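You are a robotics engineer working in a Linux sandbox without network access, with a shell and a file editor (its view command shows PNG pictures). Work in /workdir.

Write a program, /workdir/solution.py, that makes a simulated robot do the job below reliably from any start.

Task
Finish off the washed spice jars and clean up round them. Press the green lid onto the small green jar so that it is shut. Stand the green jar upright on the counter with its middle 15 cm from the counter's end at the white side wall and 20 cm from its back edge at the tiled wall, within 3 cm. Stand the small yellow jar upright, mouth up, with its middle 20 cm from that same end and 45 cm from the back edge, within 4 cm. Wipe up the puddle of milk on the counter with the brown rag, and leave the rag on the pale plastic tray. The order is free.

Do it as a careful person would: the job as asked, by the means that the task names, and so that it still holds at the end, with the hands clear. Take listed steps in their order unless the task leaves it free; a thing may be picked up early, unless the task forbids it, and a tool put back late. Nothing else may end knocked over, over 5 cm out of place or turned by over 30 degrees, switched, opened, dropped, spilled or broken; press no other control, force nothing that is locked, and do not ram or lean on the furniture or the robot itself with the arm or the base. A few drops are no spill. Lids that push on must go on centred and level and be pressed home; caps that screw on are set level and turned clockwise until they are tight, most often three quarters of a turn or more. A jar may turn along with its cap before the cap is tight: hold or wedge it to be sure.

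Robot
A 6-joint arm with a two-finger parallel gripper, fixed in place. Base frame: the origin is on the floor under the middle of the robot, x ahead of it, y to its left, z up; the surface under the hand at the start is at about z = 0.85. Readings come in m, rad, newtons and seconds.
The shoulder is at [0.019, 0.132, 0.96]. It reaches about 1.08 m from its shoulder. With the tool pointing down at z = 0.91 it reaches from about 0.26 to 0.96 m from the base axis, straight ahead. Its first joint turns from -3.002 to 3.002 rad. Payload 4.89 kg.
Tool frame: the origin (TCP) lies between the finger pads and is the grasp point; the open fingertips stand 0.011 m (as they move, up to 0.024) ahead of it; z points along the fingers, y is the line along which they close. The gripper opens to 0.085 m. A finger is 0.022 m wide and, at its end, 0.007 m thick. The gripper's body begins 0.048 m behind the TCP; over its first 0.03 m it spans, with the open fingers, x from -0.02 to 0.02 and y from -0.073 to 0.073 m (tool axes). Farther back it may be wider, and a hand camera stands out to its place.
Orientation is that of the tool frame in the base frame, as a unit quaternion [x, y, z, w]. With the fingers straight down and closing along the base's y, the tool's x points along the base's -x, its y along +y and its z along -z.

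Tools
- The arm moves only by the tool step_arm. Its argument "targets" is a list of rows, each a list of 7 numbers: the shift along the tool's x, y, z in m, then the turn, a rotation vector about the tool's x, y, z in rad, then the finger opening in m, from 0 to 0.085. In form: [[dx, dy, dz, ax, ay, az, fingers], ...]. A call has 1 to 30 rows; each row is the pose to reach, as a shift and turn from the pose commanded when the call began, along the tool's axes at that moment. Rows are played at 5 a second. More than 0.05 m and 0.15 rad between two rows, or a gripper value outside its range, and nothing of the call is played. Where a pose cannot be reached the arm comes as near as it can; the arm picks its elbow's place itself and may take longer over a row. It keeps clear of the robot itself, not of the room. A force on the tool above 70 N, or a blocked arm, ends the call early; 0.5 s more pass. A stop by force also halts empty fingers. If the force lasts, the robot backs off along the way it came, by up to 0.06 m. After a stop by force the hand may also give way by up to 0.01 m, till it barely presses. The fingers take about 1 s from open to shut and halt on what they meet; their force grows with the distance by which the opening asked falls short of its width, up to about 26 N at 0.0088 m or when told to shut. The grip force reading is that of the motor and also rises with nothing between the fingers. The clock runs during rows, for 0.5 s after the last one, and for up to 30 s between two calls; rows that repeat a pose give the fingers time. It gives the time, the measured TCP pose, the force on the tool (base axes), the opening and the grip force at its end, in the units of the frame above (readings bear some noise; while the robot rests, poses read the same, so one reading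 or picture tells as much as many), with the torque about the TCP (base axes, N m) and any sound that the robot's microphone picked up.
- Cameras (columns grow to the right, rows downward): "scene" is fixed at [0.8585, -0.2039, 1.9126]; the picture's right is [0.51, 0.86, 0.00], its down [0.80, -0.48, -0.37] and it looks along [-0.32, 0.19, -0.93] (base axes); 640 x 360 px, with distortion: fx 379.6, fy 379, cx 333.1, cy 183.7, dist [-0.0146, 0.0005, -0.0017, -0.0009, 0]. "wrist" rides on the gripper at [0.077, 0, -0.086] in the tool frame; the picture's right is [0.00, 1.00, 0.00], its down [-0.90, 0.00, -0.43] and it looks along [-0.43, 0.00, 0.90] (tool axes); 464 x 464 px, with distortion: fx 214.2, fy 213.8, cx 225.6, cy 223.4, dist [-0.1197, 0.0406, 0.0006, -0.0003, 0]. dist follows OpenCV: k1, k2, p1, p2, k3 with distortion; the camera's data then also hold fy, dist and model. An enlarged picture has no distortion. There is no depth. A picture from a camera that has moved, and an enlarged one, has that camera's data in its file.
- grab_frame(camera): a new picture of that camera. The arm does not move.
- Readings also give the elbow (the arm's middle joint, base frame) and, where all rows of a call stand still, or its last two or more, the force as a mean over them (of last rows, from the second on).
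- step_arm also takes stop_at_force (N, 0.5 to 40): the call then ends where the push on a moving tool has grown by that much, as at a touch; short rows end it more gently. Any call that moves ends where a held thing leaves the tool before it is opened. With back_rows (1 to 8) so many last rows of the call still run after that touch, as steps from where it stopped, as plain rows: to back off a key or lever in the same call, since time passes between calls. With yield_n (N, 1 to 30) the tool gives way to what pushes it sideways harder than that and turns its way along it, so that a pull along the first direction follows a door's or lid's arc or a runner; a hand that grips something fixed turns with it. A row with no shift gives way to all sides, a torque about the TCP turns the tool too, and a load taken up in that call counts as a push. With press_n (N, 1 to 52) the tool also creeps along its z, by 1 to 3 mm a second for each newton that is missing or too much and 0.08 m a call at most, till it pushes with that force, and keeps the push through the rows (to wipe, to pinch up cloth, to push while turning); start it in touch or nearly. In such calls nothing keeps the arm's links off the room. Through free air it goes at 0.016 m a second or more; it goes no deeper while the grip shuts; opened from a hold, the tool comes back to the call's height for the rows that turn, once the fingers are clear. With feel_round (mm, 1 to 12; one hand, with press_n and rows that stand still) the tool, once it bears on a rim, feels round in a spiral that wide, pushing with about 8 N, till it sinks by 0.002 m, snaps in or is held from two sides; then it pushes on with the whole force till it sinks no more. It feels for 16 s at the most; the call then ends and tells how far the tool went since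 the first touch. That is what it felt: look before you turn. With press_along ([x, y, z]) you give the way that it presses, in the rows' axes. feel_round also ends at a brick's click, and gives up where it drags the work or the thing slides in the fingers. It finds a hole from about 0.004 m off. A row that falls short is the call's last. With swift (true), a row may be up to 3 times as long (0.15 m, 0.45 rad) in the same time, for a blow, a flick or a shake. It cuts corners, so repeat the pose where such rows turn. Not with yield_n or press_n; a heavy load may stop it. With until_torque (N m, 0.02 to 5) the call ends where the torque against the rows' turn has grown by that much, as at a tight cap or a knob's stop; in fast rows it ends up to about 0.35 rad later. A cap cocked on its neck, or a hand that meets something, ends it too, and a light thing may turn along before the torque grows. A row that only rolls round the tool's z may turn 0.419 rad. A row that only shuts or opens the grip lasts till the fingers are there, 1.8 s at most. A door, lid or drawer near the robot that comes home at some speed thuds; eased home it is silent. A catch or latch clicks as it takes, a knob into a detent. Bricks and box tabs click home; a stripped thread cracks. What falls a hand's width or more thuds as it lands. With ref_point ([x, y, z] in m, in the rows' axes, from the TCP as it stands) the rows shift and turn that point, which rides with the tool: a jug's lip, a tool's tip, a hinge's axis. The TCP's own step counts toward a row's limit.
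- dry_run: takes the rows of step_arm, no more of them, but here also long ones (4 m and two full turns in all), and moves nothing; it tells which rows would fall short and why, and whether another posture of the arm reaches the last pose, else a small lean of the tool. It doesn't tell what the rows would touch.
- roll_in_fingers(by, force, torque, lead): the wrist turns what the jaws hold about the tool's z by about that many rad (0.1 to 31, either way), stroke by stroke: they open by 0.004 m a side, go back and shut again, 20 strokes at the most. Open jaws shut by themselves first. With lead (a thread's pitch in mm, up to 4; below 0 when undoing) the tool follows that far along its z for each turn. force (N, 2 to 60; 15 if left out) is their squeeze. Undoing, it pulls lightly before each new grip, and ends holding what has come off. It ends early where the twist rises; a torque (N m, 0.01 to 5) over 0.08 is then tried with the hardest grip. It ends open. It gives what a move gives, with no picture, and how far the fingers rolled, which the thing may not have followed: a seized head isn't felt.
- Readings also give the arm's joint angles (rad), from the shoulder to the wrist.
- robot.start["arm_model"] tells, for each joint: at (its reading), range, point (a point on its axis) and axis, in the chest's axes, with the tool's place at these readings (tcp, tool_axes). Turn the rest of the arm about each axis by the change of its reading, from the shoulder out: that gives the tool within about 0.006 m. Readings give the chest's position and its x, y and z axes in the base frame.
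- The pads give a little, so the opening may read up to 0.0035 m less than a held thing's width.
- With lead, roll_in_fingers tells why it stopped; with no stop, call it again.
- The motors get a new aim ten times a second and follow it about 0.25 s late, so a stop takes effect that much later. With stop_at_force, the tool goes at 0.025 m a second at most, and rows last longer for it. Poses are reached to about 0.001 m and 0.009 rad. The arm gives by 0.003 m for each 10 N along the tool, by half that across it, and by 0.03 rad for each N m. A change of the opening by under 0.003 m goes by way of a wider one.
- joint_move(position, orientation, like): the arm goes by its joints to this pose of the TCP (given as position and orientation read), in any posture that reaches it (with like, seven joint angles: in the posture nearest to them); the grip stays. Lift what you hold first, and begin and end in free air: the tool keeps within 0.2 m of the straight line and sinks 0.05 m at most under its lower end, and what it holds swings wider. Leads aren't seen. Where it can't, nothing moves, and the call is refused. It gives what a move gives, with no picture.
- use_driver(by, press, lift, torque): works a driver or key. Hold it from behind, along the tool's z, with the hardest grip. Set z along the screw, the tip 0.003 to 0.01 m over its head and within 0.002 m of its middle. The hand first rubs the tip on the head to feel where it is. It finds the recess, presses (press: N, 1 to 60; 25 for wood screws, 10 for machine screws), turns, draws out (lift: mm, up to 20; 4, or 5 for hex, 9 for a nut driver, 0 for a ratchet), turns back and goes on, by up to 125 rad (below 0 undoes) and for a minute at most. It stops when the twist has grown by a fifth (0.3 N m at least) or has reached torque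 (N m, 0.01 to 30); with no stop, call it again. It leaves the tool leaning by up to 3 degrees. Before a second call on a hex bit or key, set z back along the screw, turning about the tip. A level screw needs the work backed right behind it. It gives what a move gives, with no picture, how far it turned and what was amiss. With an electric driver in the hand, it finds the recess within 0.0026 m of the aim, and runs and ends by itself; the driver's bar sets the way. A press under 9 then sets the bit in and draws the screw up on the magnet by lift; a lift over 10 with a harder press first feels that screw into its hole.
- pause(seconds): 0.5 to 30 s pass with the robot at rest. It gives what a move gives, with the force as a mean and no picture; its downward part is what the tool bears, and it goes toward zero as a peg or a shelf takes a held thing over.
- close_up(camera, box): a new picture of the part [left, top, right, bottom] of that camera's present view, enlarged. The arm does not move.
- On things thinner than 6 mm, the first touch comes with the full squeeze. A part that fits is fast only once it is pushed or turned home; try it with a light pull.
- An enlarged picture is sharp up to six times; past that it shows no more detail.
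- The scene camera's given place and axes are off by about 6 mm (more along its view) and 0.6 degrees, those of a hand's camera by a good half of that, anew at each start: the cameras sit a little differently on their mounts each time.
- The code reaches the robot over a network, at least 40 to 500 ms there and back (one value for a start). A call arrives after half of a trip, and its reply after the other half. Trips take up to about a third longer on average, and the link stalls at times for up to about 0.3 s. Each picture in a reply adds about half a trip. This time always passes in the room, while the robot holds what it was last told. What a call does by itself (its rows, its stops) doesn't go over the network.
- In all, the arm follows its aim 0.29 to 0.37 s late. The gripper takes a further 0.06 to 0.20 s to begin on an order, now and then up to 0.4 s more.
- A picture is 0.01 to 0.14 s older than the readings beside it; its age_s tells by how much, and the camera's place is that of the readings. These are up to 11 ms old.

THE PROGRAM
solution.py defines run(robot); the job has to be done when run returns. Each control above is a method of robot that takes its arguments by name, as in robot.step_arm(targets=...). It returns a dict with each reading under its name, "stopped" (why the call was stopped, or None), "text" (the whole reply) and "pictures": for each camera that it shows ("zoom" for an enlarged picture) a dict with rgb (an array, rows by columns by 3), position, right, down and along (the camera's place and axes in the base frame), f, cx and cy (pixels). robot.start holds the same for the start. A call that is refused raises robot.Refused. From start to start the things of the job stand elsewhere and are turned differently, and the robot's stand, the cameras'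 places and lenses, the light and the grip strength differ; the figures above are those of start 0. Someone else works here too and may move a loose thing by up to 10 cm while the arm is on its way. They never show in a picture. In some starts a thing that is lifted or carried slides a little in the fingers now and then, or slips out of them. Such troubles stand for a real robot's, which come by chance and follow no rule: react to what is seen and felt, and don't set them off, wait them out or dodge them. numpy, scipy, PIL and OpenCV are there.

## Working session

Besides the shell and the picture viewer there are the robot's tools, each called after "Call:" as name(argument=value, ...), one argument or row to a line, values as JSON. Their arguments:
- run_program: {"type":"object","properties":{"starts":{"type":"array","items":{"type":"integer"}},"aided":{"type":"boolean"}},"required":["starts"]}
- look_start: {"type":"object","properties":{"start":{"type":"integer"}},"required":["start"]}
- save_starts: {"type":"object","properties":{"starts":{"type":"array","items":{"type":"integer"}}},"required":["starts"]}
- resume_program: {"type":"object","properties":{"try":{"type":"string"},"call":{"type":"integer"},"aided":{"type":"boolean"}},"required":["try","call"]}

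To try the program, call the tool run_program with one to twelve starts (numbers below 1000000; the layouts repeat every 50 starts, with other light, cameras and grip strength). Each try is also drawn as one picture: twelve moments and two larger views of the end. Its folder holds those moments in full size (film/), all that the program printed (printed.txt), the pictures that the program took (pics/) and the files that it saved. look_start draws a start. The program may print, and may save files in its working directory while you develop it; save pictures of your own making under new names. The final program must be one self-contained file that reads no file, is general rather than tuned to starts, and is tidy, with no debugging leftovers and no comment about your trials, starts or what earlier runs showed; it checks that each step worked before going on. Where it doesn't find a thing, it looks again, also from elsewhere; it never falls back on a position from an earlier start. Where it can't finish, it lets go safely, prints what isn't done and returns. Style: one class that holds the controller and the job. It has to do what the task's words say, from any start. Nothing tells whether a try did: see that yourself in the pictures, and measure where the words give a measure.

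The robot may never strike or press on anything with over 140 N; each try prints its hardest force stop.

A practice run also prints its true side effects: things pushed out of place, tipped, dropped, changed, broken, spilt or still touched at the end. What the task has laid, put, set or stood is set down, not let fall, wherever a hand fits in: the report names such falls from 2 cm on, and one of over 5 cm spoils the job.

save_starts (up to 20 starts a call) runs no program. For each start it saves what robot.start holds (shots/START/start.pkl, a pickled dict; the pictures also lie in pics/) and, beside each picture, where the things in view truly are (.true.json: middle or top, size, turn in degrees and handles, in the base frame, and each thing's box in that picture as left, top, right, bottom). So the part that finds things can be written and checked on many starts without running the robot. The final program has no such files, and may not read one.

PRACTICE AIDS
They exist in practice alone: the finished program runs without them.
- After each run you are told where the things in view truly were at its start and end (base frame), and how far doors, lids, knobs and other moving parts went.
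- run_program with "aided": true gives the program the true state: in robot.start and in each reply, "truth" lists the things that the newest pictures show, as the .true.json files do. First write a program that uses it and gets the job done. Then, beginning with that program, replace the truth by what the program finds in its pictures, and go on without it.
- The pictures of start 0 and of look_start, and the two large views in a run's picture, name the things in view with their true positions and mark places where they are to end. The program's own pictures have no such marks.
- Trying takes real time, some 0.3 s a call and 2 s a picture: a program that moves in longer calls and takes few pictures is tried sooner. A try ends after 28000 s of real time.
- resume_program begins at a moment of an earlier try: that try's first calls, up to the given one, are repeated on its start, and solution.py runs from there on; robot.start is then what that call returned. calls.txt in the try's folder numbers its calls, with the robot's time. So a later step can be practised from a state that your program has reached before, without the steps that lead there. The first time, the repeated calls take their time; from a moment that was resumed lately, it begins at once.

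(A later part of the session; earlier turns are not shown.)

View /workdir/runs/018_start219/film.png

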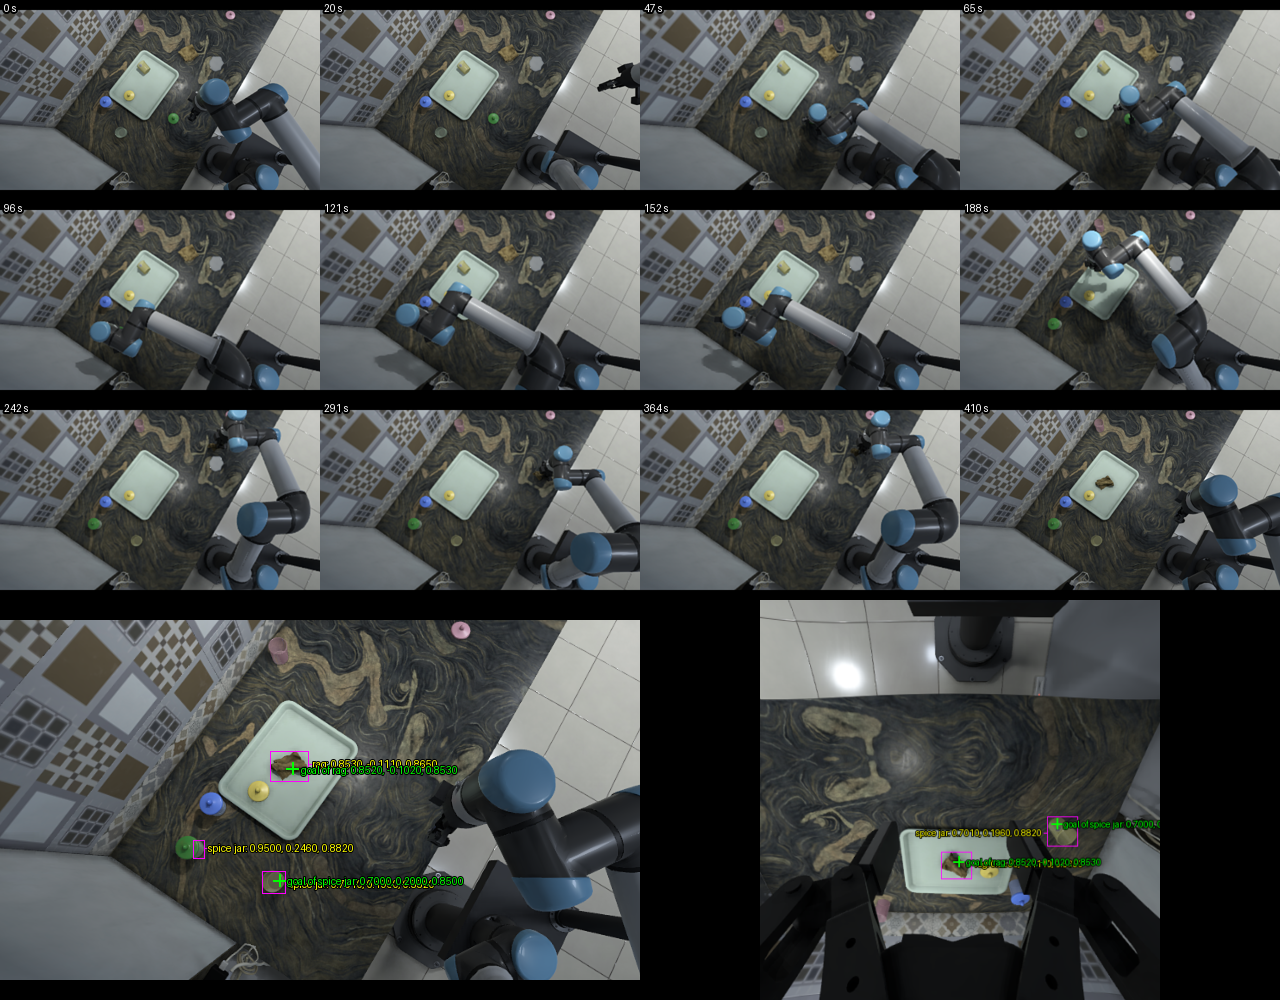

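```bash
cd /workdir; for d in runs/018_*; do echo $d; ls $d | tr '\n' ' '; echo; cat $d/printed.txt; done; sed -n 1,420p solution.py
```

```text
runs/018_start210
calls.txt film.png printed.txt solution.py 
The job is done.
runs/018_start217
calls.txt film.png printed.txt solution.py 
The job is done.
runs/018_start219
calls.txt film.png printed.txt solution.py 
Trouble: the green lid slipped out of the fingers.
The job is done.
runs/018_start221
calls.txt film.png printed.txt solution.py 
The job is done.
runs/018_start224
calls.txt film.png printed.txt solution.py 
The job is done.
runs/018_start226
calls.txt film.png printed.txt solution.py 
The job is done.
runs/018_start231
calls.txt film.png printed.txt solution.py 
The job is done.
runs/018_start232
calls.txt film.png printed.txt solution.py 
The job is done.
runs/018_start238
calls.txt film.png printed.txt solution.py 
The job is done.
runs/018_start243
calls.txt film.png printed.txt solution.py 
The job is done.
runs/018_start245
calls.txt film.png printed.txt solution.py 
The job is done.
runs/018_start247
calls.txt film.png printed.txt solution.py 
The job is done.
"""Shut and place the spice jars, wipe up the milk and leave the rag on the tray.

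A tool pose is (x, y, z, yaw, lean): the fingers always close along a level line, yaw is the
heading that faces away from the hand camera, and lean swings the fingertips toward that heading.
Colours are (light, warm, green) in log units, with the pale tray as the white reference.
"""
import re
from itertools import islice
from types import SimpleNamespace as Record

import cv2
import numpy as np
from scipy import ndimage, optimize
from scipy.spatial.transform import Rotation

COUNTER = 0.85
UP = np.array([0.0, 0.0, 1.0])
WIDE = 0.085

# Goals: distance from the back edge, distance from the side wall, accepted error.
GOALS = {"shut jar": (0.20, 0.15, 0.02), "yellow jar": (0.45, 0.20, 0.025)}

LID_SEAT = 0.042        # from the jar's middle to the middle of its shut lid
TRAY_FLOOR, TRAY_RIM, TRAY_BORDER = 0.003, 0.02, 0.027

# Shapes as rings of (height along the axis from the thing's middle, radius).
JAR = ((-0.032, 0.023), (-0.030, 0.0254), (0.033, 0.0288))
LID = ((-0.015, 0.032), (-0.010, 0.032), (-0.008, 0.029), (-0.002, 0.008))
KNOB = ((0.008, 0.0075), (0.015, 0.002))
SEATED_LID, SEATED_KNOB = (tuple((h + LID_SEAT, r) for h, r in part) for part in (LID, KNOB))
RAG = ((-0.02, 0.06), (0.012, 0.06))

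# Holds: the angle in degrees between the fingers and the thing's axis, the TCP's place along that
# axis and back along the fingers, the width held, the opening before, and a cost that ranks them.
# The costliest holds are shallow and narrow, for tight places.
JAR_HOLDS = [
    *((angle, 0.006 * (abs(angle) < 90), 0.004, 0.054, WIDE, 0) for angle in range(-180, 180, 5)),
    *((angle, 0.0, 0.015, 0.054, 0.07, 2) for angle in range(-180, 180, 10))]
# The shut jar is held low and aslant, since pads that catch the edge of its lid pry the lid off.
SHUT_JAR_HOLDS = [
    *((angle, -0.012, 0.011, 0.053, WIDE, 0.02 * max(55 - abs(angle), 0))
      for angle in range(-135, 140, 5) if abs(angle) >= 45),
    *((angle, 0.030, 0.002, 0.063, WIDE, 0.8) for angle in range(-20, 25, 5)),
    *((angle, -0.012, 0.016, 0.053, 0.072, 2) for angle in range(-120, 130, 10) if abs(angle) >= 50)]
LID_HOLDS = [
    (0, 0.0225, 0.0, 0.014, 0.05, 0),
    *((angle, -0.012, 0.007, 0.063, WIDE, 0) for angle in range(-125, 130, 5) if abs(angle) >= 60),
    *((angle, -0.012, 0.014, 0.063, 0.074, 2) for angle in range(-120, 130, 10) if abs(angle) >= 60)]
RAG_HOLDS = [(angle, 0.022, 0.0, 0.004, 0.07, abs(angle) / 10) for angle in (0, -12, 12, -24, 24)]

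# For each kind of thing: its colour, the convex parts that make its outline, its whole body, the tilts
# in degrees at which it can rest, the height and radius of its patch of colour, and its holds.
OPEN_JAR = dict(outline=[JAR], body=JAR, tilts=(0, 180, 88), height=0.032, patch=0.029, holds=JAR_HOLDS)
KINDS = {
    "green jar": Record(colour="green jar", **OPEN_JAR),
    "yellow jar": Record(colour="yellow jar", **OPEN_JAR),
    "shut jar": Record(colour="green lid", outline=[JAR, SEATED_LID], body=JAR + SEATED_LID + SEATED_KNOB,
                       tilts=(0, 84), height=0.066, patch=0.03, holds=SHUT_JAR_HOLDS),
    "green lid": Record(colour="green lid", outline=[LID], body=LID + KNOB,
                        tilts=(0, 142), height=0.012, patch=0.03, holds=LID_HOLDS),
    "rag": Record(colour="rag", outline=[], body=RAG,
                  tilts=(0,), height=0.012, patch=0.04, holds=RAG_HOLDS)}

# The side wall as boxes: from and to what distance from the back edge, above what height over the
# counter, and how far out from the counter's end.
SIDE_WALL = ((0.0, 5.0, -1.0, -0.015),      # the wall itself
             (0.0, 0.80, 0.0, 0.015),       # extra room along the counter
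             (0.42, 0.60, 0.06, 0.065),     # the hanging cable
             (0.42, 0.73, 0.26, 0.065))     # switches and socket

MARGIN = 0.010          # least room between the robot and anything that it must not touch
APPROACH = 0.07         # length of the straight run onto a thing
FINGERTIP = 0.024       # reach of the shut fingertips ahead of the TCP
STEEPEST = np.radians(63)
RISES = (0.0, 0.02, 0.035, 0.05, 0.075, 0.11, 0.16, 0.24)   # heights at which a way may cross over
SWERVES = (0.0, -0.1, 0.1, -0.22, 0.22)                     # shifts of a way's middle
YAWS = np.radians(np.arange(0, 360, 15))
BLURS = (0.004, 0.0016, 0.0007)                             # scales at which outlines are fitted

HOME = np.array([0.45, -0.12, 1.22, 0.0, 0.0])
ASIDE = np.array([0.25, -0.35, 1.2, -0.8, 0.0])
# Viewpoints over the counter: from the back edge, from the side wall, height, yaw, lean.
OUTLOOKS = ((0.42, 0.42, 0.36, 0.5, 0.3), (0.58, 0.33, 0.28, 1.4, 0.0), (0.50, 0.72, 0.32, -1.2, 0.0))


class JarJob:
    """Controller of the arm and the steps of the job."""

    def __init__(self, robot):
        self.robot = robot
        self.opening = WIDE
        self.load = None
        self.counter = self.tray = None
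        self.things, self.others = {}, []
        self.shut = self.wiped = self.troubled = False
        self.placed = set()
        self.milk, self.wipes = np.empty((0, 3)), 0
        self.mount = {camera: np.zeros(6) for camera in ("wrist", "scene")}
        self.white = {camera: np.zeros(3, np.float32) for camera in ("wrist", "scene")}
        self.arm = self.measure_arm(robot.start)
        self.take(robot.start)

    # ------------------------------------------------------------------ geometry of the robot

    @staticmethod
    def measure_arm(start):
        """Link lengths and joint limits from the arm's model."""
        model = start["arm_model"]
        point, axis = np.array(model["point"]), np.array(model["axis"])
        across = axis[1]

        def length(step):
            return np.linalg.norm(step - across * (step @ across))

        return Record(base=np.array(start["chest position"]) + point[0],
                      upper=length(point[3] - point[0]), fore=length(point[4] - point[3]),
                      shoulder_side=(point[1] - point[0]) @ across,
                      wrist_side=(point[5] - point[0]) @ across,
                      wrist=abs((point[6] - point[5]) @ axis[5]),
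                      hand=(np.array(model["tcp"]) - point[5]) @ axis[6],
                      roll_limit=model["range"][6][1] - 0.12)

    @staticmethod
    def level_axes(angle):
        return Rotation.from_rotvec(angle * UP).as_matrix()

    @staticmethod
    def wrap(angle):
        return (angle + np.pi) % (2 * np.pi) - np.pi

    @staticmethod
    def tool_axes(poses):
        """The tool's x, y and z as the columns of a matrix, for one pose or for many."""
        yaw, lean = poses[..., 3, None], poses[..., 4, None]
        heading = np.concatenate([np.cos(yaw), np.sin(yaw), 0 * yaw], -1)
        return np.stack([-np.cos(lean) * heading - np.sin(lean) * UP, np.cross(UP, heading),
                         np.sin(lean) * heading - np.cos(lean) * UP], -1)

    @staticmethod
    def hand_balls(opening):
        """Balls (x, y, z, radius) in the tool frame that cover the hand; fingertips come first."""
        half = opening / 2
        tip = FINGERTIP - 0.013 * (opening / WIDE) ** 3
        finger = [(0.006, half + 0.004, tip - 0.006, 0.007), (-0.006, half + 0.004, tip - 0.006, 0.007),
                  (0, half + 0.008, tip - 0.022, 0.014), (0, half + 0.014, tip - 0.044, 0.019),
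                  (0, 0.027 + 0.6 * half, -0.058, 0.022)]
        fingers = [(x, side * y, z, radius) for x, y, z, radius in finger for side in (-1, 1)]
        body = [(0, 0, -0.085, 0.042), (0, 0, -0.125, 0.046), (0, 0, -0.17, 0.048), (0, 0, -0.21, 0.048),
                (0, 0, -0.255, 0.052), (0.080, 0, -0.098, 0.024), (-0.046, 0, -0.105, 0.029)]
        return np.array(fingers + body)

    def posture(self, poses):
        """Where the arm's joints stand at each pose, and the slack left to the nearest limit."""
        arm, axes = self.arm, self.tool_axes(poses)
        cross = poses[:, :3] - arm.hand * axes[..., 2]
        x, y = (cross - arm.base)[:, :2].T
        swing = np.arctan2(y, x) - np.arcsin(np.minimum(arm.wrist_side / np.hypot(x, y), 1))
        out = np.column_stack([np.cos(swing), np.sin(swing), 0 * swing])
        left = np.cross(UP, out)
        link = np.cross(axes[..., 2], left)
        bend = np.linalg.norm(link, axis=1)
        link /= bend[:, None]
        wrist = cross - arm.wrist * link
        ahead, above = ((wrist - arm.base) * out).sum(1), wrist[:, 2] - arm.base[2]
        span = np.hypot(ahead, above)
        rise = np.arctan2(above, ahead) + np.arccos(np.clip(
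            (arm.upper ** 2 + span ** 2 - arm.fore ** 2) / (2 * arm.upper * span), -1, 1))
        elbow = arm.base + arm.upper * (np.cos(rise)[:, None] * out + np.sin(rise)[:, None] * UP)
        roll = np.arctan2(-(link * axes[..., 1]).sum(1), -(link * axes[..., 0]).sum(1))
        slack = np.min([arm.upper + arm.fore - span - 0.02, span - 0.14, ahead, 0.1 * (bend - 0.4),
                        np.hypot(x, y) - arm.wrist_side - 0.03, 0.1 * (arm.roll_limit - np.abs(roll))], 0)
        return Record(cross=cross, link=link, wrist=wrist, elbow=elbow, left=left, turn=swing + roll,
                      slack=slack)

    def body_balls(self, poses, opening, load=None):
        """Balls that cover load, hand and arm at each pose, and the slack left in the arm's reach."""
        local = self.hand_balls(opening)
        if load is not None:
            local = np.vstack([load.balls, local])
        hand = poses[:, None, :3] + np.einsum("nij,mj->nmi", self.tool_axes(poses), local[:, :3])
        arm, joints = self.arm, self.posture(poses)
        wrist, elbow, link, left = joints.wrist, joints.elbow, joints.link, joints.left
        fore_end, side = wrist - arm.wrist_side * left, arm.shoulder_side * left
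        links = [((joints.cross + wrist) / 2, 0.046), (wrist, 0.052), (wrist - 0.02 * link, 0.05),
                 ((wrist + fore_end) / 2, 0.046), (fore_end, 0.052), (fore_end - 0.02 * left, 0.05),
                 (elbow, 0.065), (elbow + 0.55 * side, 0.065), (elbow + side, 0.068)]
        for share in np.linspace(0.14, 0.86, 6):
            links += [(elbow + share * (fore_end - elbow), 0.052),
                      (arm.base + side + share * (elbow - arm.base), 0.062)]
        centres = np.concatenate([hand, np.stack([centre for centre, _ in links], 1)], 1)
        return centres, np.append(local[:, 3], [radius for _, radius in links]), joints.slack

    def take(self, reply):
        """Note the readings of a reply, and whether the lid was heard to snap on or pop off."""
        self.reading = reply
        for sound in re.findall(r"\b(?:snap|pop)\b", reply["text"]):
            self.shut = sound == "snap"
        self.axes = Rotation.from_quat(reply["orientation"]).as_matrix()
        joints = reply["joint angles"]
        rough = joints[0] - joints[-1]
        yaw = rough + self.wrap(np.arctan2(-self.axes[0, 1], self.axes[1, 1]) - rough)
        lean = np.arctan2(self.axes[:2, 2] @ [np.cos(yaw), np.sin(yaw)], -self.axes[2, 2])
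        self.pose = np.array([*reply["position"], yaw, lean])

    # ------------------------------------------------------------------ pictures

    def make_view(self, picture, camera):
        """A picture with its camera model, its colours and the pixels that the robot leaves free."""
        rgb = np.log(cv2.GaussianBlur(picture["rgb"].astype(np.float32), (0, 0), 0.8) + 6)
        red, green, blue = rgb.transpose(2, 0, 1)
        view = Record(
            camera=camera, size=rgb.shape[1::-1], origin=np.array(picture["position"], float),
            axes=np.column_stack([picture[name] for name in ("right", "down", "along")]),
            matrix=np.array([[picture["f"], 0, picture["cx"]],
                             [0, picture.get("fy", picture["f"]), picture["cy"]], [0, 0, 1.0]]),
            dist=np.array(picture.get("dist", np.zeros(5)), float),
            raw=np.dstack([rgb.mean(2), red - blue, green - (red + blue) / 2]))
        columns, rows = np.meshgrid(*(np.linspace(0, n - 1, n // 3) for n in view.size))
        origin, rays = self.rays(view, np.column_stack([columns.ravel(), rows.ravel()]))
        centres, radii = self.body_balls(self.pose[None], self.reading["grip_width"], self.load)[:2]
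        offsets = centres[0] - origin
        apart = np.linalg.norm(offsets, axis=1) > radii + 0.025
        along = np.maximum(rays @ offsets[apart].T, 0)
        hidden = ((offsets[apart] ** 2).sum(1) - along ** 2 < radii[apart] ** 2).any(1)
        view.free = cv2.resize((~hidden).reshape(rows.shape).astype(np.float32), view.size)
        return view

    def snap(self, camera="wrist"):
        return self.make_view(self.robot.grab_frame(camera=camera)["pictures"][camera], camera)

    def enlarge(self, view, point, half):
        """A close-up of what the view's camera shows within half metres of the point."""
        around = point + half * np.array([[a, b, 0] for a in (-1, 1) for b in (-1, 1)]) @ view.axes.T
        pixels = self.project(view, around)
        low = np.maximum(pixels.min(0), 0).astype(int)
        high = np.minimum(pixels.max(0), view.size).astype(int)
        if (high - low).min() < 24:
            return view
        reply = self.robot.close_up(camera=view.camera, box=[*low.tolist(), *high.tolist()])
        return self.make_view(reply["pictures"]["zoom"], view.camera)

    def colours(self, view):
        return view.raw - self.white[view.camera]

    def camera_frame(self, view):
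        error = self.mount[view.camera]
        return view.origin + view.axes @ error[:3], view.axes @ cv2.Rodrigues(error[3:])[0]

    def project(self, view, points):
        origin, axes = self.camera_frame(view)
        local = (points - origin) @ axes
        depth = np.maximum(local[..., 2], 1e-3)
        x, y = local[..., 0] / depth, local[..., 1] / depth
        k1, k2, p1, p2, k3 = view.dist
        r2 = np.minimum(x * x + y * y, 4.0)
        gain = 1 + r2 * (k1 + r2 * (k2 + r2 * k3))
        bent = np.stack([x * gain + 2 * p1 * x * y + p2 * (r2 + 2 * x * x),
                         y * gain + p1 * (r2 + 2 * y * y) + 2 * p2 * x * y], -1)
        pixels = bent * view.matrix.diagonal()[:2] + view.matrix[:2, 2]
        return np.clip(np.where(r2[..., None] < 4.0, pixels, -1e4), -1e4, 1e4)

    def rays(self, view, pixels):
        origin, axes = self.camera_frame(view)
        flat = cv2.undistortPointsIter(np.array(pixels, float)[:, None], view.matrix, view.dist,
                                       None, None, (cv2.TERM_CRITERIA_COUNT, 12, 0))[:, 0]
        rays = np.column_stack([flat, np.ones(len(flat))]) @ axes.T
        return origin, rays / np.linalg.norm(rays, axis=1, keepdims=True)

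    def on_counter(self, view, pixels):
        origin, rays = self.rays(view, pixels)
        return (origin + rays * (COUNTER - origin[2]) / rays[:, 2:])[:, :2]

    @staticmethod
    def grid(middle, half, cell, height):
        """A level square of points; its rows run along x and its columns along y."""
        steps = np.arange(-half, half + cell / 2, cell)
        x, y = np.meshgrid(middle[0] + steps, middle[1] + steps, indexing="ij")
        return np.dstack([x, y, np.full_like(x, height)])

    def sample(self, view, image, points):
        """The image's values at a grid of points, and which of them the view really shows."""
        pixels = self.project(view, points).astype(np.float32)
        seen = cv2.remap(view.free, pixels, None, cv2.INTER_LINEAR) > 0.99
        return cv2.remap(image, pixels, None, cv2.INTER_LINEAR, borderMode=cv2.BORDER_REPLICATE), seen

    @staticmethod
    def ramp(values, zero, one):
        return np.clip((values - zero) / (one - zero), 0, 1).astype(np.float32)

    # ------------------------------------------------------------------ the room

    def find_counter(self, views):
        """Find the dark counter's corner between the two pale walls, and its depth."""
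        cell = 0.004
        points = self.grid((0.65, -0.1), 0.9, cell, COUNTER)
        slopes, count = 0, 1e-6
        for view in views:
            wall, seen = self.sample(view, view.raw[..., 0] - 4 * view.raw[..., 2], points)
            seen = ndimage.binary_erosion(seen, iterations=3)
            slope = np.dstack(np.gradient(cv2.GaussianBlur(wall, (0, 0), 1.2)))
            slopes, count = slopes + slope * seen[..., None], count + seen[..., None]
        slopes = (slopes / count).astype(np.float32)
        middle = (len(points) - 1) / 2

        def best_corner(angle):
            turn = self.level_axes(angle)[:2, :2]
            warp = cv2.getRotationMatrix2D((middle, middle), -np.degrees(angle), 1)
            steps = cv2.warpAffine(slopes, warp, slopes.shape[:2]) @ turn
            steps = steps / (0.08 + np.abs(steps))
            score = steps[..., 0].cumsum(1) + steps[..., 1].cumsum(0)
            robot = middle - points.mean((0, 1))[:2] @ turn / cell
            score[:int(robot[0] + 0.6 / cell)] = 0
            score[:, :max(int(robot[1] + 0.15 / cell), 0)] = 0
            row, column = np.unravel_index(score.argmax(), score.shape)
            front = steps[:row - int(0.4 / cell), :column, 0].sum(1).argmin()
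            corner = points.mean((0, 1))[:2] + turn @ (np.array([row, column]) - middle) * cell
            return Record(score=score[row, column] * cell, angle=angle, depth=(row - front) * cell,
                          corner=np.append(corner, COUNTER), axes=self.level_axes(angle))

        best = Record(angle=0.0)
        for span, step in ((66, 2.0), (2, 0.25)):
            angles = best.angle + np.radians(np.arange(-span, span + step / 2, step))
            best = max(map(best_corner, angles), key=lambda found: found.score)
        self.counter = best

    def counter_point(self, from_back, from_side, height=0.0):
        return self.counter.corner + self.counter.axes @ [-from_back, -from_side, height]

    def wall_distances(self, points):
        """Distances of points from the counter's back edge and from its end at the side wall."""
        local = (self.counter.corner - points) @ self.counter.axes
        return local[..., 0], local[..., 1]

    def inside_counter(self, points, border=0.0):
        back, side = self.wall_distances(points)
        return (back > border) & (back < self.counter.depth - border) & (side > border)

    def balance_white(self, views):
        """Take the tray, the largest bright patch of the counter, as each camera's white."""
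        points = self.grid((0.65, -0.1), 0.7, 0.005, COUNTER + TRAY_FLOOR)
        for camera in {view.camera for view in views}:
            patches = []
            for view in (view for view in views if view.camera == camera):
                colours, seen = self.sample(view, view.raw, points)
                seen &= self.inside_counter(points, 0.03)
                if seen.any():
                    light = np.where(seen, colours[..., 0] - np.percentile(colours[seen, 0], 25), 0)
                    floor = ndimage.minimum_filter(light, 21)
                    row, column = np.unravel_index(floor.argmax(), floor.shape)
                    patch = colours[max(row - 10, 0):row + 11, max(column - 10, 0):column + 11]
                    patches.append((floor.max(), np.median(patch, (0, 1))))
            if patches:
                white = max(patches, key=lambda patch: patch[0])[1]
                self.white[camera] = white * np.float32([0, 1, 1])

    def calibrate(self, views):
        """Correct both cameras' mounts so that all views agree on the counter's pattern."""
        cell = 0.002
        points = self.grid(self.counter_point(0.45, 0.55), 0.65, cell, COUNTER)
        tops = []
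        for view in views:
            colours, seen = self.sample(view, self.colours(view), points)
            light = colours[..., 0]
            marble = (seen & self.inside_counter(points, 0.01) & (np.abs(colours[..., 2]) < 0.09)
                      & ~self.over_tray(points, 0.025))
            detail = cv2.GaussianBlur(light, (0, 0), 1.2) - cv2.GaussianBlur(light, (0, 0), 6)
            detail /= np.sqrt(cv2.GaussianBlur(detail ** 2, (0, 0), 10)) + 0.01
            marble = cv2.erode(cv2.medianBlur(marble.astype(np.uint8), 5), np.ones((19, 19)))
            tops.append((np.clip(128 + 45 * detail, 0, 255).astype(np.uint8), marble))

        def pixels(view, cells):
            return self.project(view, points[0, 0] + np.pad(cells[:, 0, ::-1] * cell, ((0, 0), (0, 1))))

        pairs = []
        flow = dict(winSize=(25, 25), maxLevel=2)
        for i, (first, first_ok) in enumerate(tops):
            for j, (second, second_ok) in enumerate(tops[:i]):
                marks = cv2.goodFeaturesToTrack(first, 150, 0.05, 10, mask=first_ok & second_ok,
                                                blockSize=15)
                if marks is None:
                    continue
                there, ok, misfit = cv2.calcOpticalFlowPyrLK(first, second, marks, None, **flow)
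                good = (ok[:, 0] == 1) & (misfit[:, 0] < 18)
                if good.sum() >= 8:
                    pairs.append((views[i], pixels(views[i], marks[good]),
                                  views[j], pixels(views[j], there[good])))
        if not pairs:
            return
        spread = np.tile(np.repeat([0.005, 0.008], 3), 2)

        def gaps(errors):
            self.mount = {"wrist": errors[:6], "scene": errors[6:]}
            apart = [self.on_counter(a, at_a) - self.on_counter(b, at_b) for a, at_a, b, at_b in pairs]
            return np.concatenate([np.vstack(apart).ravel() / 0.0007, errors / spread])

        gaps(optimize.least_squares(gaps, np.zeros(12), x_scale=spread, loss="soft_l1").x)

    def find_tray(self, views):
        """Fit a rectangle to the pale tray's rim."""
        cell = 0.004
        points = self.grid((0.65, -0.1), 0.7, cell, COUNTER + TRAY_RIM)
        votes, count = 0, 1e-6
        for view in views:
            colours, seen = self.sample(view, self.colours(view), points)
            seen &= self.inside_counter(points, 0.01)
            if seen.any():
                light, warm, green = cv2.GaussianBlur(colours, (0, 0), 1).transpose(2, 0, 1)
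                pale = (light > np.percentile(light[seen], 25) + 0.5) & (green - 0.2 * warm > -0.025)
                votes, count = votes + (pale & (np.abs(warm) < 0.12) & seen), count + seen
        patch = self.largest_patch(ndimage.binary_opening(votes / count > 0.5, iterations=4))
        if patch.sum() * cell ** 2 > 0.04:
            middle, size, degrees = cv2.minAreaRect(points[patch][:, :2].astype(np.float32))
            self.tray = Record(centre=np.array([*middle, COUNTER]), half=np.array(size) / 2 + cell / 2,
                               axes=self.level_axes(np.radians(degrees)))

    @staticmethod
    def largest_patch(mask):
        labels, number = ndimage.label(mask)
        return labels == (np.bincount(labels.ravel())[1:].argmax() + 1 if number else -1)
```

```bash
cd /workdir; mkdir -p view; cat > dev/ends.py <<'EOF'
import sys,glob
from PIL import Image, ImageDraw
ds=sorted(glob.glob(f'runs/{sys.argv[1]}_start*'))
for k in range(0,len(ds),4):
    im=Image.new('RGB',(1280,4*360))
    for i,d in enumerate(ds[k:k+4]):
        f=Image.open(d+'/film.png')
        im.paste(f.crop((0,10,320,190)).resize((640,360),Image.LANCZOS),(0,360*i))
        im.paste(f.crop((0,620,640,980)),(640,360*i))
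        ImageDraw.Draw(im).text((5,360*i+5),d,fill='red')
    im.save(f'view/ends_{sys.argv[1]}_{k//4}.png')
EOF
python3 dev/ends.py 018; sed -n 420,860p solution.py
```

```text
    def outside_tray(self, points):
        """How far points lie outside the tray's outer edge; below zero over the tray."""
        if self.tray is None:
            return np.ones(np.shape(points)[:-1])
        beyond = np.abs(((points - self.tray.centre) @ self.tray.axes)[..., :2]) - self.tray.half
        return np.linalg.norm(np.maximum(beyond, 0), axis=-1) + np.minimum(beyond.max(-1), 0)

    def over_tray(self, points, border=0.0):
        return self.outside_tray(points) < border

    def outside_rim(self, points):
        """How far points lie from the tray's raised border, inside or outside of it."""
        return np.maximum(np.abs(self.outside_tray(points) + TRAY_BORDER / 2) - TRAY_BORDER / 2, 0)

    def tray_pixels(self, view):
        """Which pixels of the view have the tray behind them."""
        mask = np.zeros(view.free.shape, np.uint8)
        if self.tray is not None:
            signs = np.array([[1, 1, 0], [1, -1, 0], [-1, -1, 0], [-1, 1, 0]])
            ends = self.tray.centre + (signs * np.append(self.tray.half, 0)) @ self.tray.axes.T
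            area = np.linspace(np.linspace(*ends[:2], 40), np.linspace(*ends[:1:-1], 40), 40).reshape(-1, 3)
            pixels = self.project(view, area + TRAY_RIM * UP)
            pixels = pixels[pixels[:, 0] > -9999].astype(np.int32)
            if len(pixels):
                cv2.fillConvexPoly(mask, cv2.convexHull(pixels), 1)
        return mask > 0

    def floor_under(self, point):
        return COUNTER + TRAY_FLOOR * float(self.over_tray(point))

    # ------------------------------------------------------------------ the things

    def likeness(self, view, kind):
        """How much each pixel has the colour of that kind of thing, from 0 to 1."""
        light, warm, green = cv2.GaussianBlur(self.colours(view), (0, 0), 1).transpose(2, 0, 1)
        mint, ramp = green - 0.2 * warm, self.ramp
        if kind == "green lid":
            return ramp(green, 0.2, 0.35) * ramp(warm, 0.45, 0.3)
        if kind == "green jar":
            like = ramp(mint, -0.025, 0.02) * ramp(warm, 0.3, 0.18) * ramp(warm, -0.2, -0.1)
            like[cv2.dilate((green > 0.2).astype(np.uint8), np.ones((7, 7))) > 0] = 0
            return like * ~self.tray_pixels(view)
        if kind == "yellow jar":
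            like = ramp(warm, 0.15, 0.3) * ramp(mint, -0.03, 0.005)
            like[cv2.dilate((warm > 0.62).astype(np.uint8), np.ones((7, 7))) > 0] = 0
            return like
        if kind == "rag":
            return ramp(warm, 0.36, 0.46) * ramp(mint, 0.0, -0.025)
        if kind == "milk":
            dark = np.percentile(light[view.free > 0.5], 25)
            return ramp(light - dark, 0.35, 0.65) * ramp(warm, 0.16, 0.08) * ramp(green, -0.015, -0.035)
        return np.maximum.reduce([ramp(warm, -0.2, -0.35), ramp(green, -0.085, -0.12),
                                  ramp(warm, 0.6, 0.7) * ramp(mint, -0.01, 0.02)])

    def spots(self, kind, views, height, radius, least):
        """Places, best first, where the views show a patch of that colour and size."""
        cell = 0.004
        points = self.grid(self.counter_point(0.42, 0.62), 0.66, cell, height)
        total, count = 0, 1e-6
        for view in views:
            like, seen = self.sample(view, self.likeness(view, kind), points)
            seen &= self.inside_counter(points, -0.02)
            total, count = total + like * seen, count + seen
        like, seen = (total / count).astype(np.float32), (count > 0.5).astype(np.float32)
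        offsets = np.hypot(*np.mgrid[-25:26, -25:26]) * cell / radius
        means = []
        for shape in (offsets < 0.9, (offsets > 1.4) & (offsets < 1.9)):
            kernel = (shape / shape.sum()).astype(np.float32)
            means.append(cv2.filter2D(like, -1, kernel) / np.maximum(cv2.filter2D(seen, -1, kernel), 0.7))
        score = ndimage.gaussian_filter(means[0] - 0.7 * means[1], 1) * self.inside_counter(points)
        peaks = (score == ndimage.maximum_filter(score, int(3 * radius / cell))) & (score > least)
        order = np.argsort(-score[peaks])
        return [Record(centre=centre, score=value)
                for centre, value in zip(points[peaks][order], score[peaks][order])]

    @staticmethod
    def ring_points(rings, centre, axis, count):
        first = np.cross(axis, UP) if abs(axis[2]) < 0.9 else np.cross(axis, [1.0, 0, 0])
        first /= np.linalg.norm(first)
        angles = np.linspace(0, 2 * np.pi, count, endpoint=False)[:, None]
        circle = np.cos(angles) * first + np.sin(angles) * np.cross(axis, first)
        return np.vstack([centre + height * axis + radius * circle for height, radius in rings])

    def make_thing(self, kind, centre, axis=UP):
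        """A thing of that kind at a place, with the upright cylinder that it fills."""
        points = self.ring_points(KINDS[kind].body, centre, axis, 12)
        return Record(kind=kind, colour=KINDS[kind].colour, centre=centre, axis=axis, points=points,
                      top=points[:, 2].max(), radius=np.linalg.norm((points - centre)[:, :2], axis=1).max())

    def note(self, thing):
        """Remember where the thing is, by its colour; the shut jar stands for both of its parts."""
        self.things[thing.colour] = thing
        if thing.kind == "shut jar":
            self.things.pop("green jar", None)
        return thing

    def resting(self, kind, place, axis=UP):
        """A thing of that kind that rests on the surface at the place."""
        if kind == "rag":
            return self.make_thing(kind, np.append(place[:2], self.floor_under(place) + 0.01))
        depth = -self.ring_points(KINDS[kind].body, np.zeros(3), axis, 24)[:, 2].min()
        return self.make_thing(kind, np.append(place[:2], self.floor_under(place) + depth), axis)

    def tilted_axes(self, tilts):
        """Directions at these angles in degrees from upright, twelve round for each slanted one."""
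        return [self.level_axes(yaw) @ [np.sin(tilt), 0, np.cos(tilt)] for tilt in np.radians(tilts)
                for yaw in (YAWS[::2] if np.sin(tilt) > 0.1 else [0])]

    def outline(self, view, rings, centre, axis):
        """Pixels along the outline of a round, convex part, and the outward normals there."""
        points = self.ring_points(rings, centre, axis, 48)
        hull = cv2.convexHull(self.project(view, points).astype(np.float32))[:, 0]
        hull = np.vstack([hull, hull[:1]])
        run = np.append(0, np.linalg.norm(np.diff(hull, axis=0), axis=1).cumsum())
        stations = np.linspace(0, run[-1], 120, endpoint=False)
        pixels = np.column_stack([np.interp(stations, run, hull[:, k]) for k in (0, 1)])
        tangents = np.roll(pixels, -1, 0) - np.roll(pixels, 1, 0)
        normals = tangents[:, ::-1] * [1, -1] / (np.linalg.norm(tangents, axis=1, keepdims=True) + 1e-9)
        return pixels, normals

    def edge_maps(self, view, kind, point):
        """Slopes of a tone in which the thing stands out, from coarse to fine, with the free mask.

        The jars are clear: they look lighter than the counter behind them and darker than the tray.
        """
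        light, warm, green = self.colours(view).transpose(2, 0, 1)
        if kind == "green lid":
            tones = [3 * np.clip(green, 0.1, 0.45)] * 2
        elif kind == "yellow jar":
            tones = [2 * warm + 4 * green + 0.6 * light, 2 * warm + 4 * green]
        else:
            tones = [4 * green + light - 0.8 * warm, 4 * green - light]
        metre, on_tray = view.matrix[0, 0] / np.linalg.norm(point - view.origin), self.tray_pixels(view)
        maps = []
        for blur in BLURS:
            sigma = max(blur * metre, 1.0)
            slopes = [np.gradient(cv2.GaussianBlur(tone, (0, 0), sigma)) for tone in tones]
            down, right = sigma * np.where(on_tray, slopes[1], slopes[0])
            maps.append(np.dstack([right, down, view.free]))
        return maps

    def outline_score(self, view, edges, kind, centre, axis):
        """How well the picture shows that outline: near 0 for not at all, toward 1 for sharply."""
        parts = [self.outline(view, rings, centre, axis) for rings in KINDS[kind].outline]
        pixels, normals = map(np.vstack, zip(*parts))
        bare = np.min([(pixels @ out.T - (rim * out).sum(1)).max(1) for rim, out in parts], 0) > -1e-3
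        pixels, normals = pixels[bare], normals[bare]
        values = np.column_stack([ndimage.map_coordinates(edges[..., k], pixels.T[::-1], order=1)
                                  for k in range(3)])
        steps = -(values[:, :2] * normals).sum(1)
        return (values[:, 2] * steps / (0.06 + np.abs(steps))).sum() / max(values[:, 2].sum(), 50)

    @staticmethod
    def descend(misfit, count):
        """Minimise the misfit of that many lengths, going from the coarse edge maps to the fine."""
        change = np.zeros(count)
        for level, blur in enumerate(BLURS):
            simplex = change + blur * np.eye(count + 1, count)
            options = dict(initial_simplex=simplex, xatol=blur / 8, fatol=0.004)
            result = optimize.minimize(misfit, change, (level,), "Nelder-Mead", options=options)
            change = result.x
        return change, result.fun

    def fit_outline(self, view, maps, kind, centre, axis):
        """Shift the thing along the counter, and turn it if it is slanted, till its outline fits.

        It may also seem a little nearer or farther, as the camera's place is not known exactly.
        """
        ray = (centre - view.origin) / np.linalg.norm(centre - view.origin)

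        def placed(change):
            return centre + [change[0], change[1], 0], self.level_axes(change[3:].sum() / 0.03) @ axis

        def misfit(change, level):
            middle, turned = placed(change)
            strain = 0.02 * (change[2] / 0.004) ** 2 + 30 * max(abs(change[3:].sum()) - 0.012, 0)
            return strain - self.outline_score(view, maps[level], kind, middle + change[2] * ray, turned)

        change, least = self.descend(misfit, 4 if abs(axis[2]) < 0.99 else 3)
        return Record(kind=kind, centre=placed(change)[0], axis=placed(change)[1], score=-least)

    def fit_propped(self, views, guess):
        """Shift and tilt the guess freely, above the surface, till its outline fits in all views."""
        maps = [self.edge_maps(view, guess.kind, guess.centre) for view in views]
        across = np.linalg.svd(guess.axis[None])[2][1:]

        def placed(change):
            return guess.centre + change[:3], cv2.Rodrigues(change[3:] @ across / 0.03)[0] @ guess.axis

        def misfit(change, level):
            centre, axis = placed(change)
            lowest = self.ring_points(KINDS[guess.kind].body, centre, axis, 12)[:, 2].min()
            scores = [self.outline_score(view, edges[level], guess.kind, centre, axis)
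                      for view, edges in zip(views, maps)]
            return 40 * max(COUNTER - 0.002 - lowest, 0) - np.mean(scores)

        change, least = self.descend(misfit, 5)
        return Record(kind=guess.kind, centre=placed(change)[0], axis=placed(change)[1], score=-least)

    def fit_rests(self, view, kind, point):
        """For each way in which the thing can rest, how it best explains its colour at the point."""
        shape, maps = KINDS[kind], self.edge_maps(view, kind, point)
        along = {"shut jar": LID_SEAT - 0.01, "green lid": -0.01}.get(kind, 0.0)
        origin, fits = self.camera_frame(view)[0], []
        for axis in self.tilted_axes(shape.tilts):
            height = self.resting(kind, point, axis).centre[2] + along * axis[2]
            patch = origin + (point - origin) * (height - origin[2]) / (point[2] - origin[2])
            fits.append(self.fit_outline(view, maps, kind, patch - along * axis, axis))
        return fits

    def find_others(self, views):
        """The coloured things that have no part in the job: a jar as one cylinder, a lid as two."""
        found = [spot for height in (0.012, 0.035, 0.065)
                 for spot in self.spots("other", views, COUNTER + height, 0.03, 0.25)]
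        self.others = []
        for spot in sorted(found, key=lambda spot: -spot.score):
            if all(np.linalg.norm((spot.centre - other.centre)[:2]) > 0.06 for other in self.others):
                low = spot.centre[2] < COUNTER + 0.02
                for radius, height in ((0.037, 0.018), (0.018, 0.038)) if low else ((0.037, 0.09),):
                    self.others.append(Record(centre=spot.centre, radius=radius, top=COUNTER + height))

    def find_milk(self, views, middle, half, cell):
        """Points of the counter that look like milk in every view that shows them."""
        points = self.grid(middle, half, cell, COUNTER)
        like, count = 1.0, 0
        for view in views:
            here, seen = self.sample(view, self.likeness(view, "milk"), points)
            like, count = np.minimum(like, np.where(seen, here, 1)), count + seen
        bare = self.inside_counter(points, 0.02) & ~self.over_tray(points, 0.02)
        return points, (like > 0.5) & (count >= 2) & bare

    # ------------------------------------------------------------------ room to move

    def obstacles(self, skip):
        return self.others + [thing for thing in self.things.values() if thing.colour != skip]

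    def clearance(self, poses, opening, load=None, skip=None, resting=False):
        """The least room round robot and load at each pose; a limit of the arm counts like a wall.

        When resting, load and fingertips may come down to the surface.
        """
        centres, radii, slack = self.body_balls(poses, opening, load)
        height = centres[..., 2] - COUNTER
        back, side = self.wall_distances(centres)
        floor = height - TRAY_FLOOR * self.over_tray(centres)
        rim = np.hypot(self.outside_rim(centres), np.maximum(height - TRAY_RIM, 0))
        if resting:
            carried = 0 if load is None else len(load.balls)
            floor[:, :carried] += 0.05
            for gap in floor, rim:
                gap[:, carried:carried + 4] += MARGIN - 0.003
        gaps = [floor, back, rim]
        for start, end, low, out in SIDE_WALL:
            beyond = np.maximum([start - back, back - end, low - height, side - out], 0)
            gaps.append(np.linalg.norm(beyond, axis=0))
        for thing in self.obstacles(skip):
            aside = np.linalg.norm(centres[..., :2] - thing.centre[:2], axis=-1) - thing.radius
            gaps.append(np.hypot(np.maximum(aside, 0), np.maximum(centres[..., 2] - thing.top, 0)))
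        return np.minimum((np.min(gaps, 0) - radii).min(1), slack + MARGIN)

    @staticmethod
    def between(waypoints, step, turn=0.1):
        """Poses in even steps along the waypoints, without the first one."""
        parts = []
        for start, end in zip(waypoints, waypoints[1:]):
            gap = end - start
            count = np.ceil(max(np.linalg.norm(gap[:3]) / step, np.linalg.norm(gap[3:]) / turn))
            parts.append(np.linspace(start, end, int(count) + 1)[1:])
        return np.vstack(parts + [waypoints[-1]])

    @staticmethod
    def raised(pose, rise):
        return pose + [0, 0, rise, 0, 0]

    def backed_off(self, poses, distance=APPROACH):
        """The poses drawn back, halfway between upward and backward along the fingers."""
        poses = np.array(poses)
        back = UP - self.tool_axes(poses)[..., 2]
        poses[..., :3] += distance * back / np.linalg.norm(back, axis=-1, keepdims=True)
        return poses

    def poses_at(self, points, yaws, leans, offset=(0, 0, 0)):
        """Poses that have the points at the offset in the tool frame, with the wrist unwound."""
        poses = np.zeros((np.broadcast(yaws, leans).size, 5))
        poses[:, 3], poses[:, 4] = yaws, leans
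        poses[:, :3] = points - (self.tool_axes(poses) @ np.array(offset, float)[..., None])[..., 0]
        turn = self.posture(poses).turn
        poses[:, 3] = turn + self.wrap(yaws - turn)
        return poses

    def routes(self, start, end, opening, load=None, skip=None):
        """Clear ways up, across and down from one pose to another, the lowest and shortest first."""
        room = MARGIN if load else 2 * MARGIN
        ends = self.clearance(np.array([start, end]), opening, load, skip, resting=True)
        swerves = [np.array([x, y]) for x in SWERVES for y in SWERVES]
        options = [(rise, swerve, share) for rise in RISES for swerve in swerves for share in (0.5, 0)]
        options.sort(key=lambda way: 4 * way[0] + np.linalg.norm(way[1]) + 0.1 * (way[2] == 0))
        columns = {}
        for rise, swerve, share in options:
            level = min(start[2], end[2]) + rise
            up, over = (self.raised(pose, max(level - pose[2], 0)) for pose in (start, end))
            if rise not in columns:
                columns[rise] = all(
                    self.clearance(np.linspace(low, high, 12), opening, load, skip, resting=True).min()
                    > min(MARGIN, now) - 0.002 for low, high, now in zip((start, end), (up, over), ends))
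            if not columns[rise]:
                continue
            middle = (up + over)[:3] / 2 + [*swerve, 0]
            way = [up, *(np.append(middle, (up + part * (over - up))[3:]) for part in (share, 1 - share)),
                   over]
            poses = self.between(way, 0.015)
            away = np.minimum(*(np.linalg.norm((poses - pose)[:, :3], axis=1) for pose in (start, end)))
            needed = np.minimum(room, max(min(ends), 0) - 0.002 + 0.3 * away)
            if (self.clearance(poses, opening, load, skip) > needed).all():
                yield way + [end]

    def arm_allows(self, waypoints):
        """Whether the robot's own check passes the way from the present pose."""
        waypoints = [self.pose, *waypoints]
        for coarseness in (1, 1.5, 2, 3, 4):
            poses = self.between(waypoints, 0.06 * coarseness, 0.25 * coarseness)
            if len(poses) <= 30:
                break
        reply = self.robot.dry_run(targets=self.rows(poses[:30]))
        return "row" not in str(reply.get("would fall short", ""))

    # ------------------------------------------------------------------ moving

    def rows(self, poses):
        """The poses as shifts and turns from the present one; a turn may pass half a round."""
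        shifts = (poses[:, :3] - self.pose[:3]) @ self.axes
        quats = Rotation.from_matrix(self.axes.T @ self.tool_axes(poses)).as_quat()
        quats *= np.sign((quats * np.vstack([[0, 0, 0, 1], quats[:-1]])).sum(1)).cumprod()[:, None]
        turns = 2 * quats[:, :3] / np.sinc(np.arccos(np.clip(quats[:, 3:], -1, 1)) / np.pi)
        return np.column_stack([shifts, turns, np.full(len(poses), self.opening)]).tolist()

    def play(self, rows, **options):
        """Play rows; return whether they ended at a touch, and raise for any other stop."""
        self.take(self.robot.step_arm(targets=rows, **options))
        stopped = self.reading["stopped"]
        if self.load and self.opening < self.load.width and (
                self.reading["grip_width"] < 0.5 * self.load.width or "left" in str(stopped)):
            kind, self.load = self.load.kind, None
            self.note(self.resting(kind, self.pose[:3]))
            raise RuntimeError(f"the {kind} slipped out of the fingers")
        if stopped and not options.keys() & {"stop_at_force", "feel_round"}:
            raise RuntimeError(f"the arm stopped: {stopped}")
        return bool(stopped)

    def move(self, waypoints, step=None, **options):
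        """Go straight through the waypoints; return whether a touch ended the move."""
        poses = self.between([self.pose, *waypoints], step or (0.02 if self.load else 0.04))
        return any(self.play(self.rows(poses[first:first + 26]), **options)
                   for first in range(0, len(poses), 26))

    def settle(self, pose):
        """Take out the error that a long move leaves."""
        for _ in range(2):
            gap = pose - self.pose
            if np.linalg.norm(gap[:3]) > 0.0015 or np.linalg.norm(gap[3:]) > 0.015:
                self.move([pose])

    def stand_still(self, count, **options):
        return self.play([[0, 0, 0, 0, 0, 0, self.opening]] * count, **options)

    def set_fingers(self, opening):
        if opening != self.opening:
            self.opening = opening
            self.stand_still(2)

    def travel(self, poses, costs=0.0):
        """Go by a clear way to the pose, or to the best of several poses, and return that pose."""
        poses, opening = np.atleast_2d(poses), self.reading["grip_width"]
        room = self.clearance(poses, opening, self.load)
        costs = costs + 0.06 * np.abs(poses[:, 3] - self.pose[3]) + 8 * np.maximum(0.03 - room, 0)
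        for index in [index for index in np.argsort(costs) if room[index] > MARGIN - 0.002][:6]:
            for way in islice(self.routes(self.pose, poses[index], opening, self.load), 3):
                if self.arm_allows(way):
                    self.move(way)
                    return poses[index]
        raise RuntimeError("there is no clear way for the arm")

    def touch_down(self, pose, depth, force=3):
        """Come down on the pose from above, and on by the depth at most, till something is felt."""
        near = self.raised(pose, 0.025)
        if self.pose[2] > near[2] and self.move([near], 0.005, stop_at_force=2 * force):
            self.move([self.raised(self.pose, 0.005)])
        return self.move([self.raised(pose, -depth)], 0.002, stop_at_force=force)

    # ------------------------------------------------------------------ looking round

    def get_bearings(self):
        """Learn where the counter, the walls and the tray are, and how the cameras sit."""
        pictures = self.robot.start["pictures"]
        views = [self.make_view(picture, camera) for camera, picture in pictures.items()]
        self.move([np.append(HOME[:3], self.pose[3:]), HOME])
        views.append(self.snap())
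        self.find_counter(views)
        if self.counter.score < 0.4:
            self.move([ASIDE])
            self.find_counter(views + [self.snap("scene")])
        if self.counter.score < 0.4:
            raise RuntimeError("the counter's corner was not found")
        views = views[-1:] + self.tour()
        self.balance_white(views)
        self.find_tray(views)
        self.calibrate(views)
        self.find_counter(views)
        self.find_tray(views)
        self.survey(views)
        return True

    def tour(self):
        """Views of the counter from several sides, and from above with the arm out of the way."""
        views = []
        for back, side, height, yaw, lean in OUTLOOKS:
            point = self.counter_point(back, side, height)
            self.travel(self.poses_at(point, self.counter.angle + yaw, lean))
            views.append(self.snap())
        self.travel(ASIDE)
        return views + [self.snap("scene")]

    def survey(self, views):
        """Note roughly where everything is."""
        self.find_others(views)
        self.things = {}
        for kind in ["yellow jar", "rag"] + (["shut jar"] if self.shut else ["green jar", "green lid"]):
            shape = KINDS[kind]
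            spots = self.spots(shape.colour, views, COUNTER + shape.height, shape.patch, 0.2)
            if spots:
                self.note(self.resting(kind, spots[0].centre))
        if not len(self.milk):
            points, milk = self.find_milk(views, self.counter_point(0.42, 0.62), 0.66, 0.004)
            self.milk = points[self.largest_patch(ndimage.binary_opening(milk, iterations=2))]

    def look_at(self, point, offset, earlier=()):
        """A view with the point at the offset from the hand: from above, or unlike the earlier ones."""
        yaws, leans = (part.ravel() for part in np.meshgrid(YAWS, (0, -0.25, 0.25, -0.5, 0.5, -0.75, 0.75)))
        poses = self.poses_at(point, yaws, leans, offset)
        costs = np.abs(leans)
```

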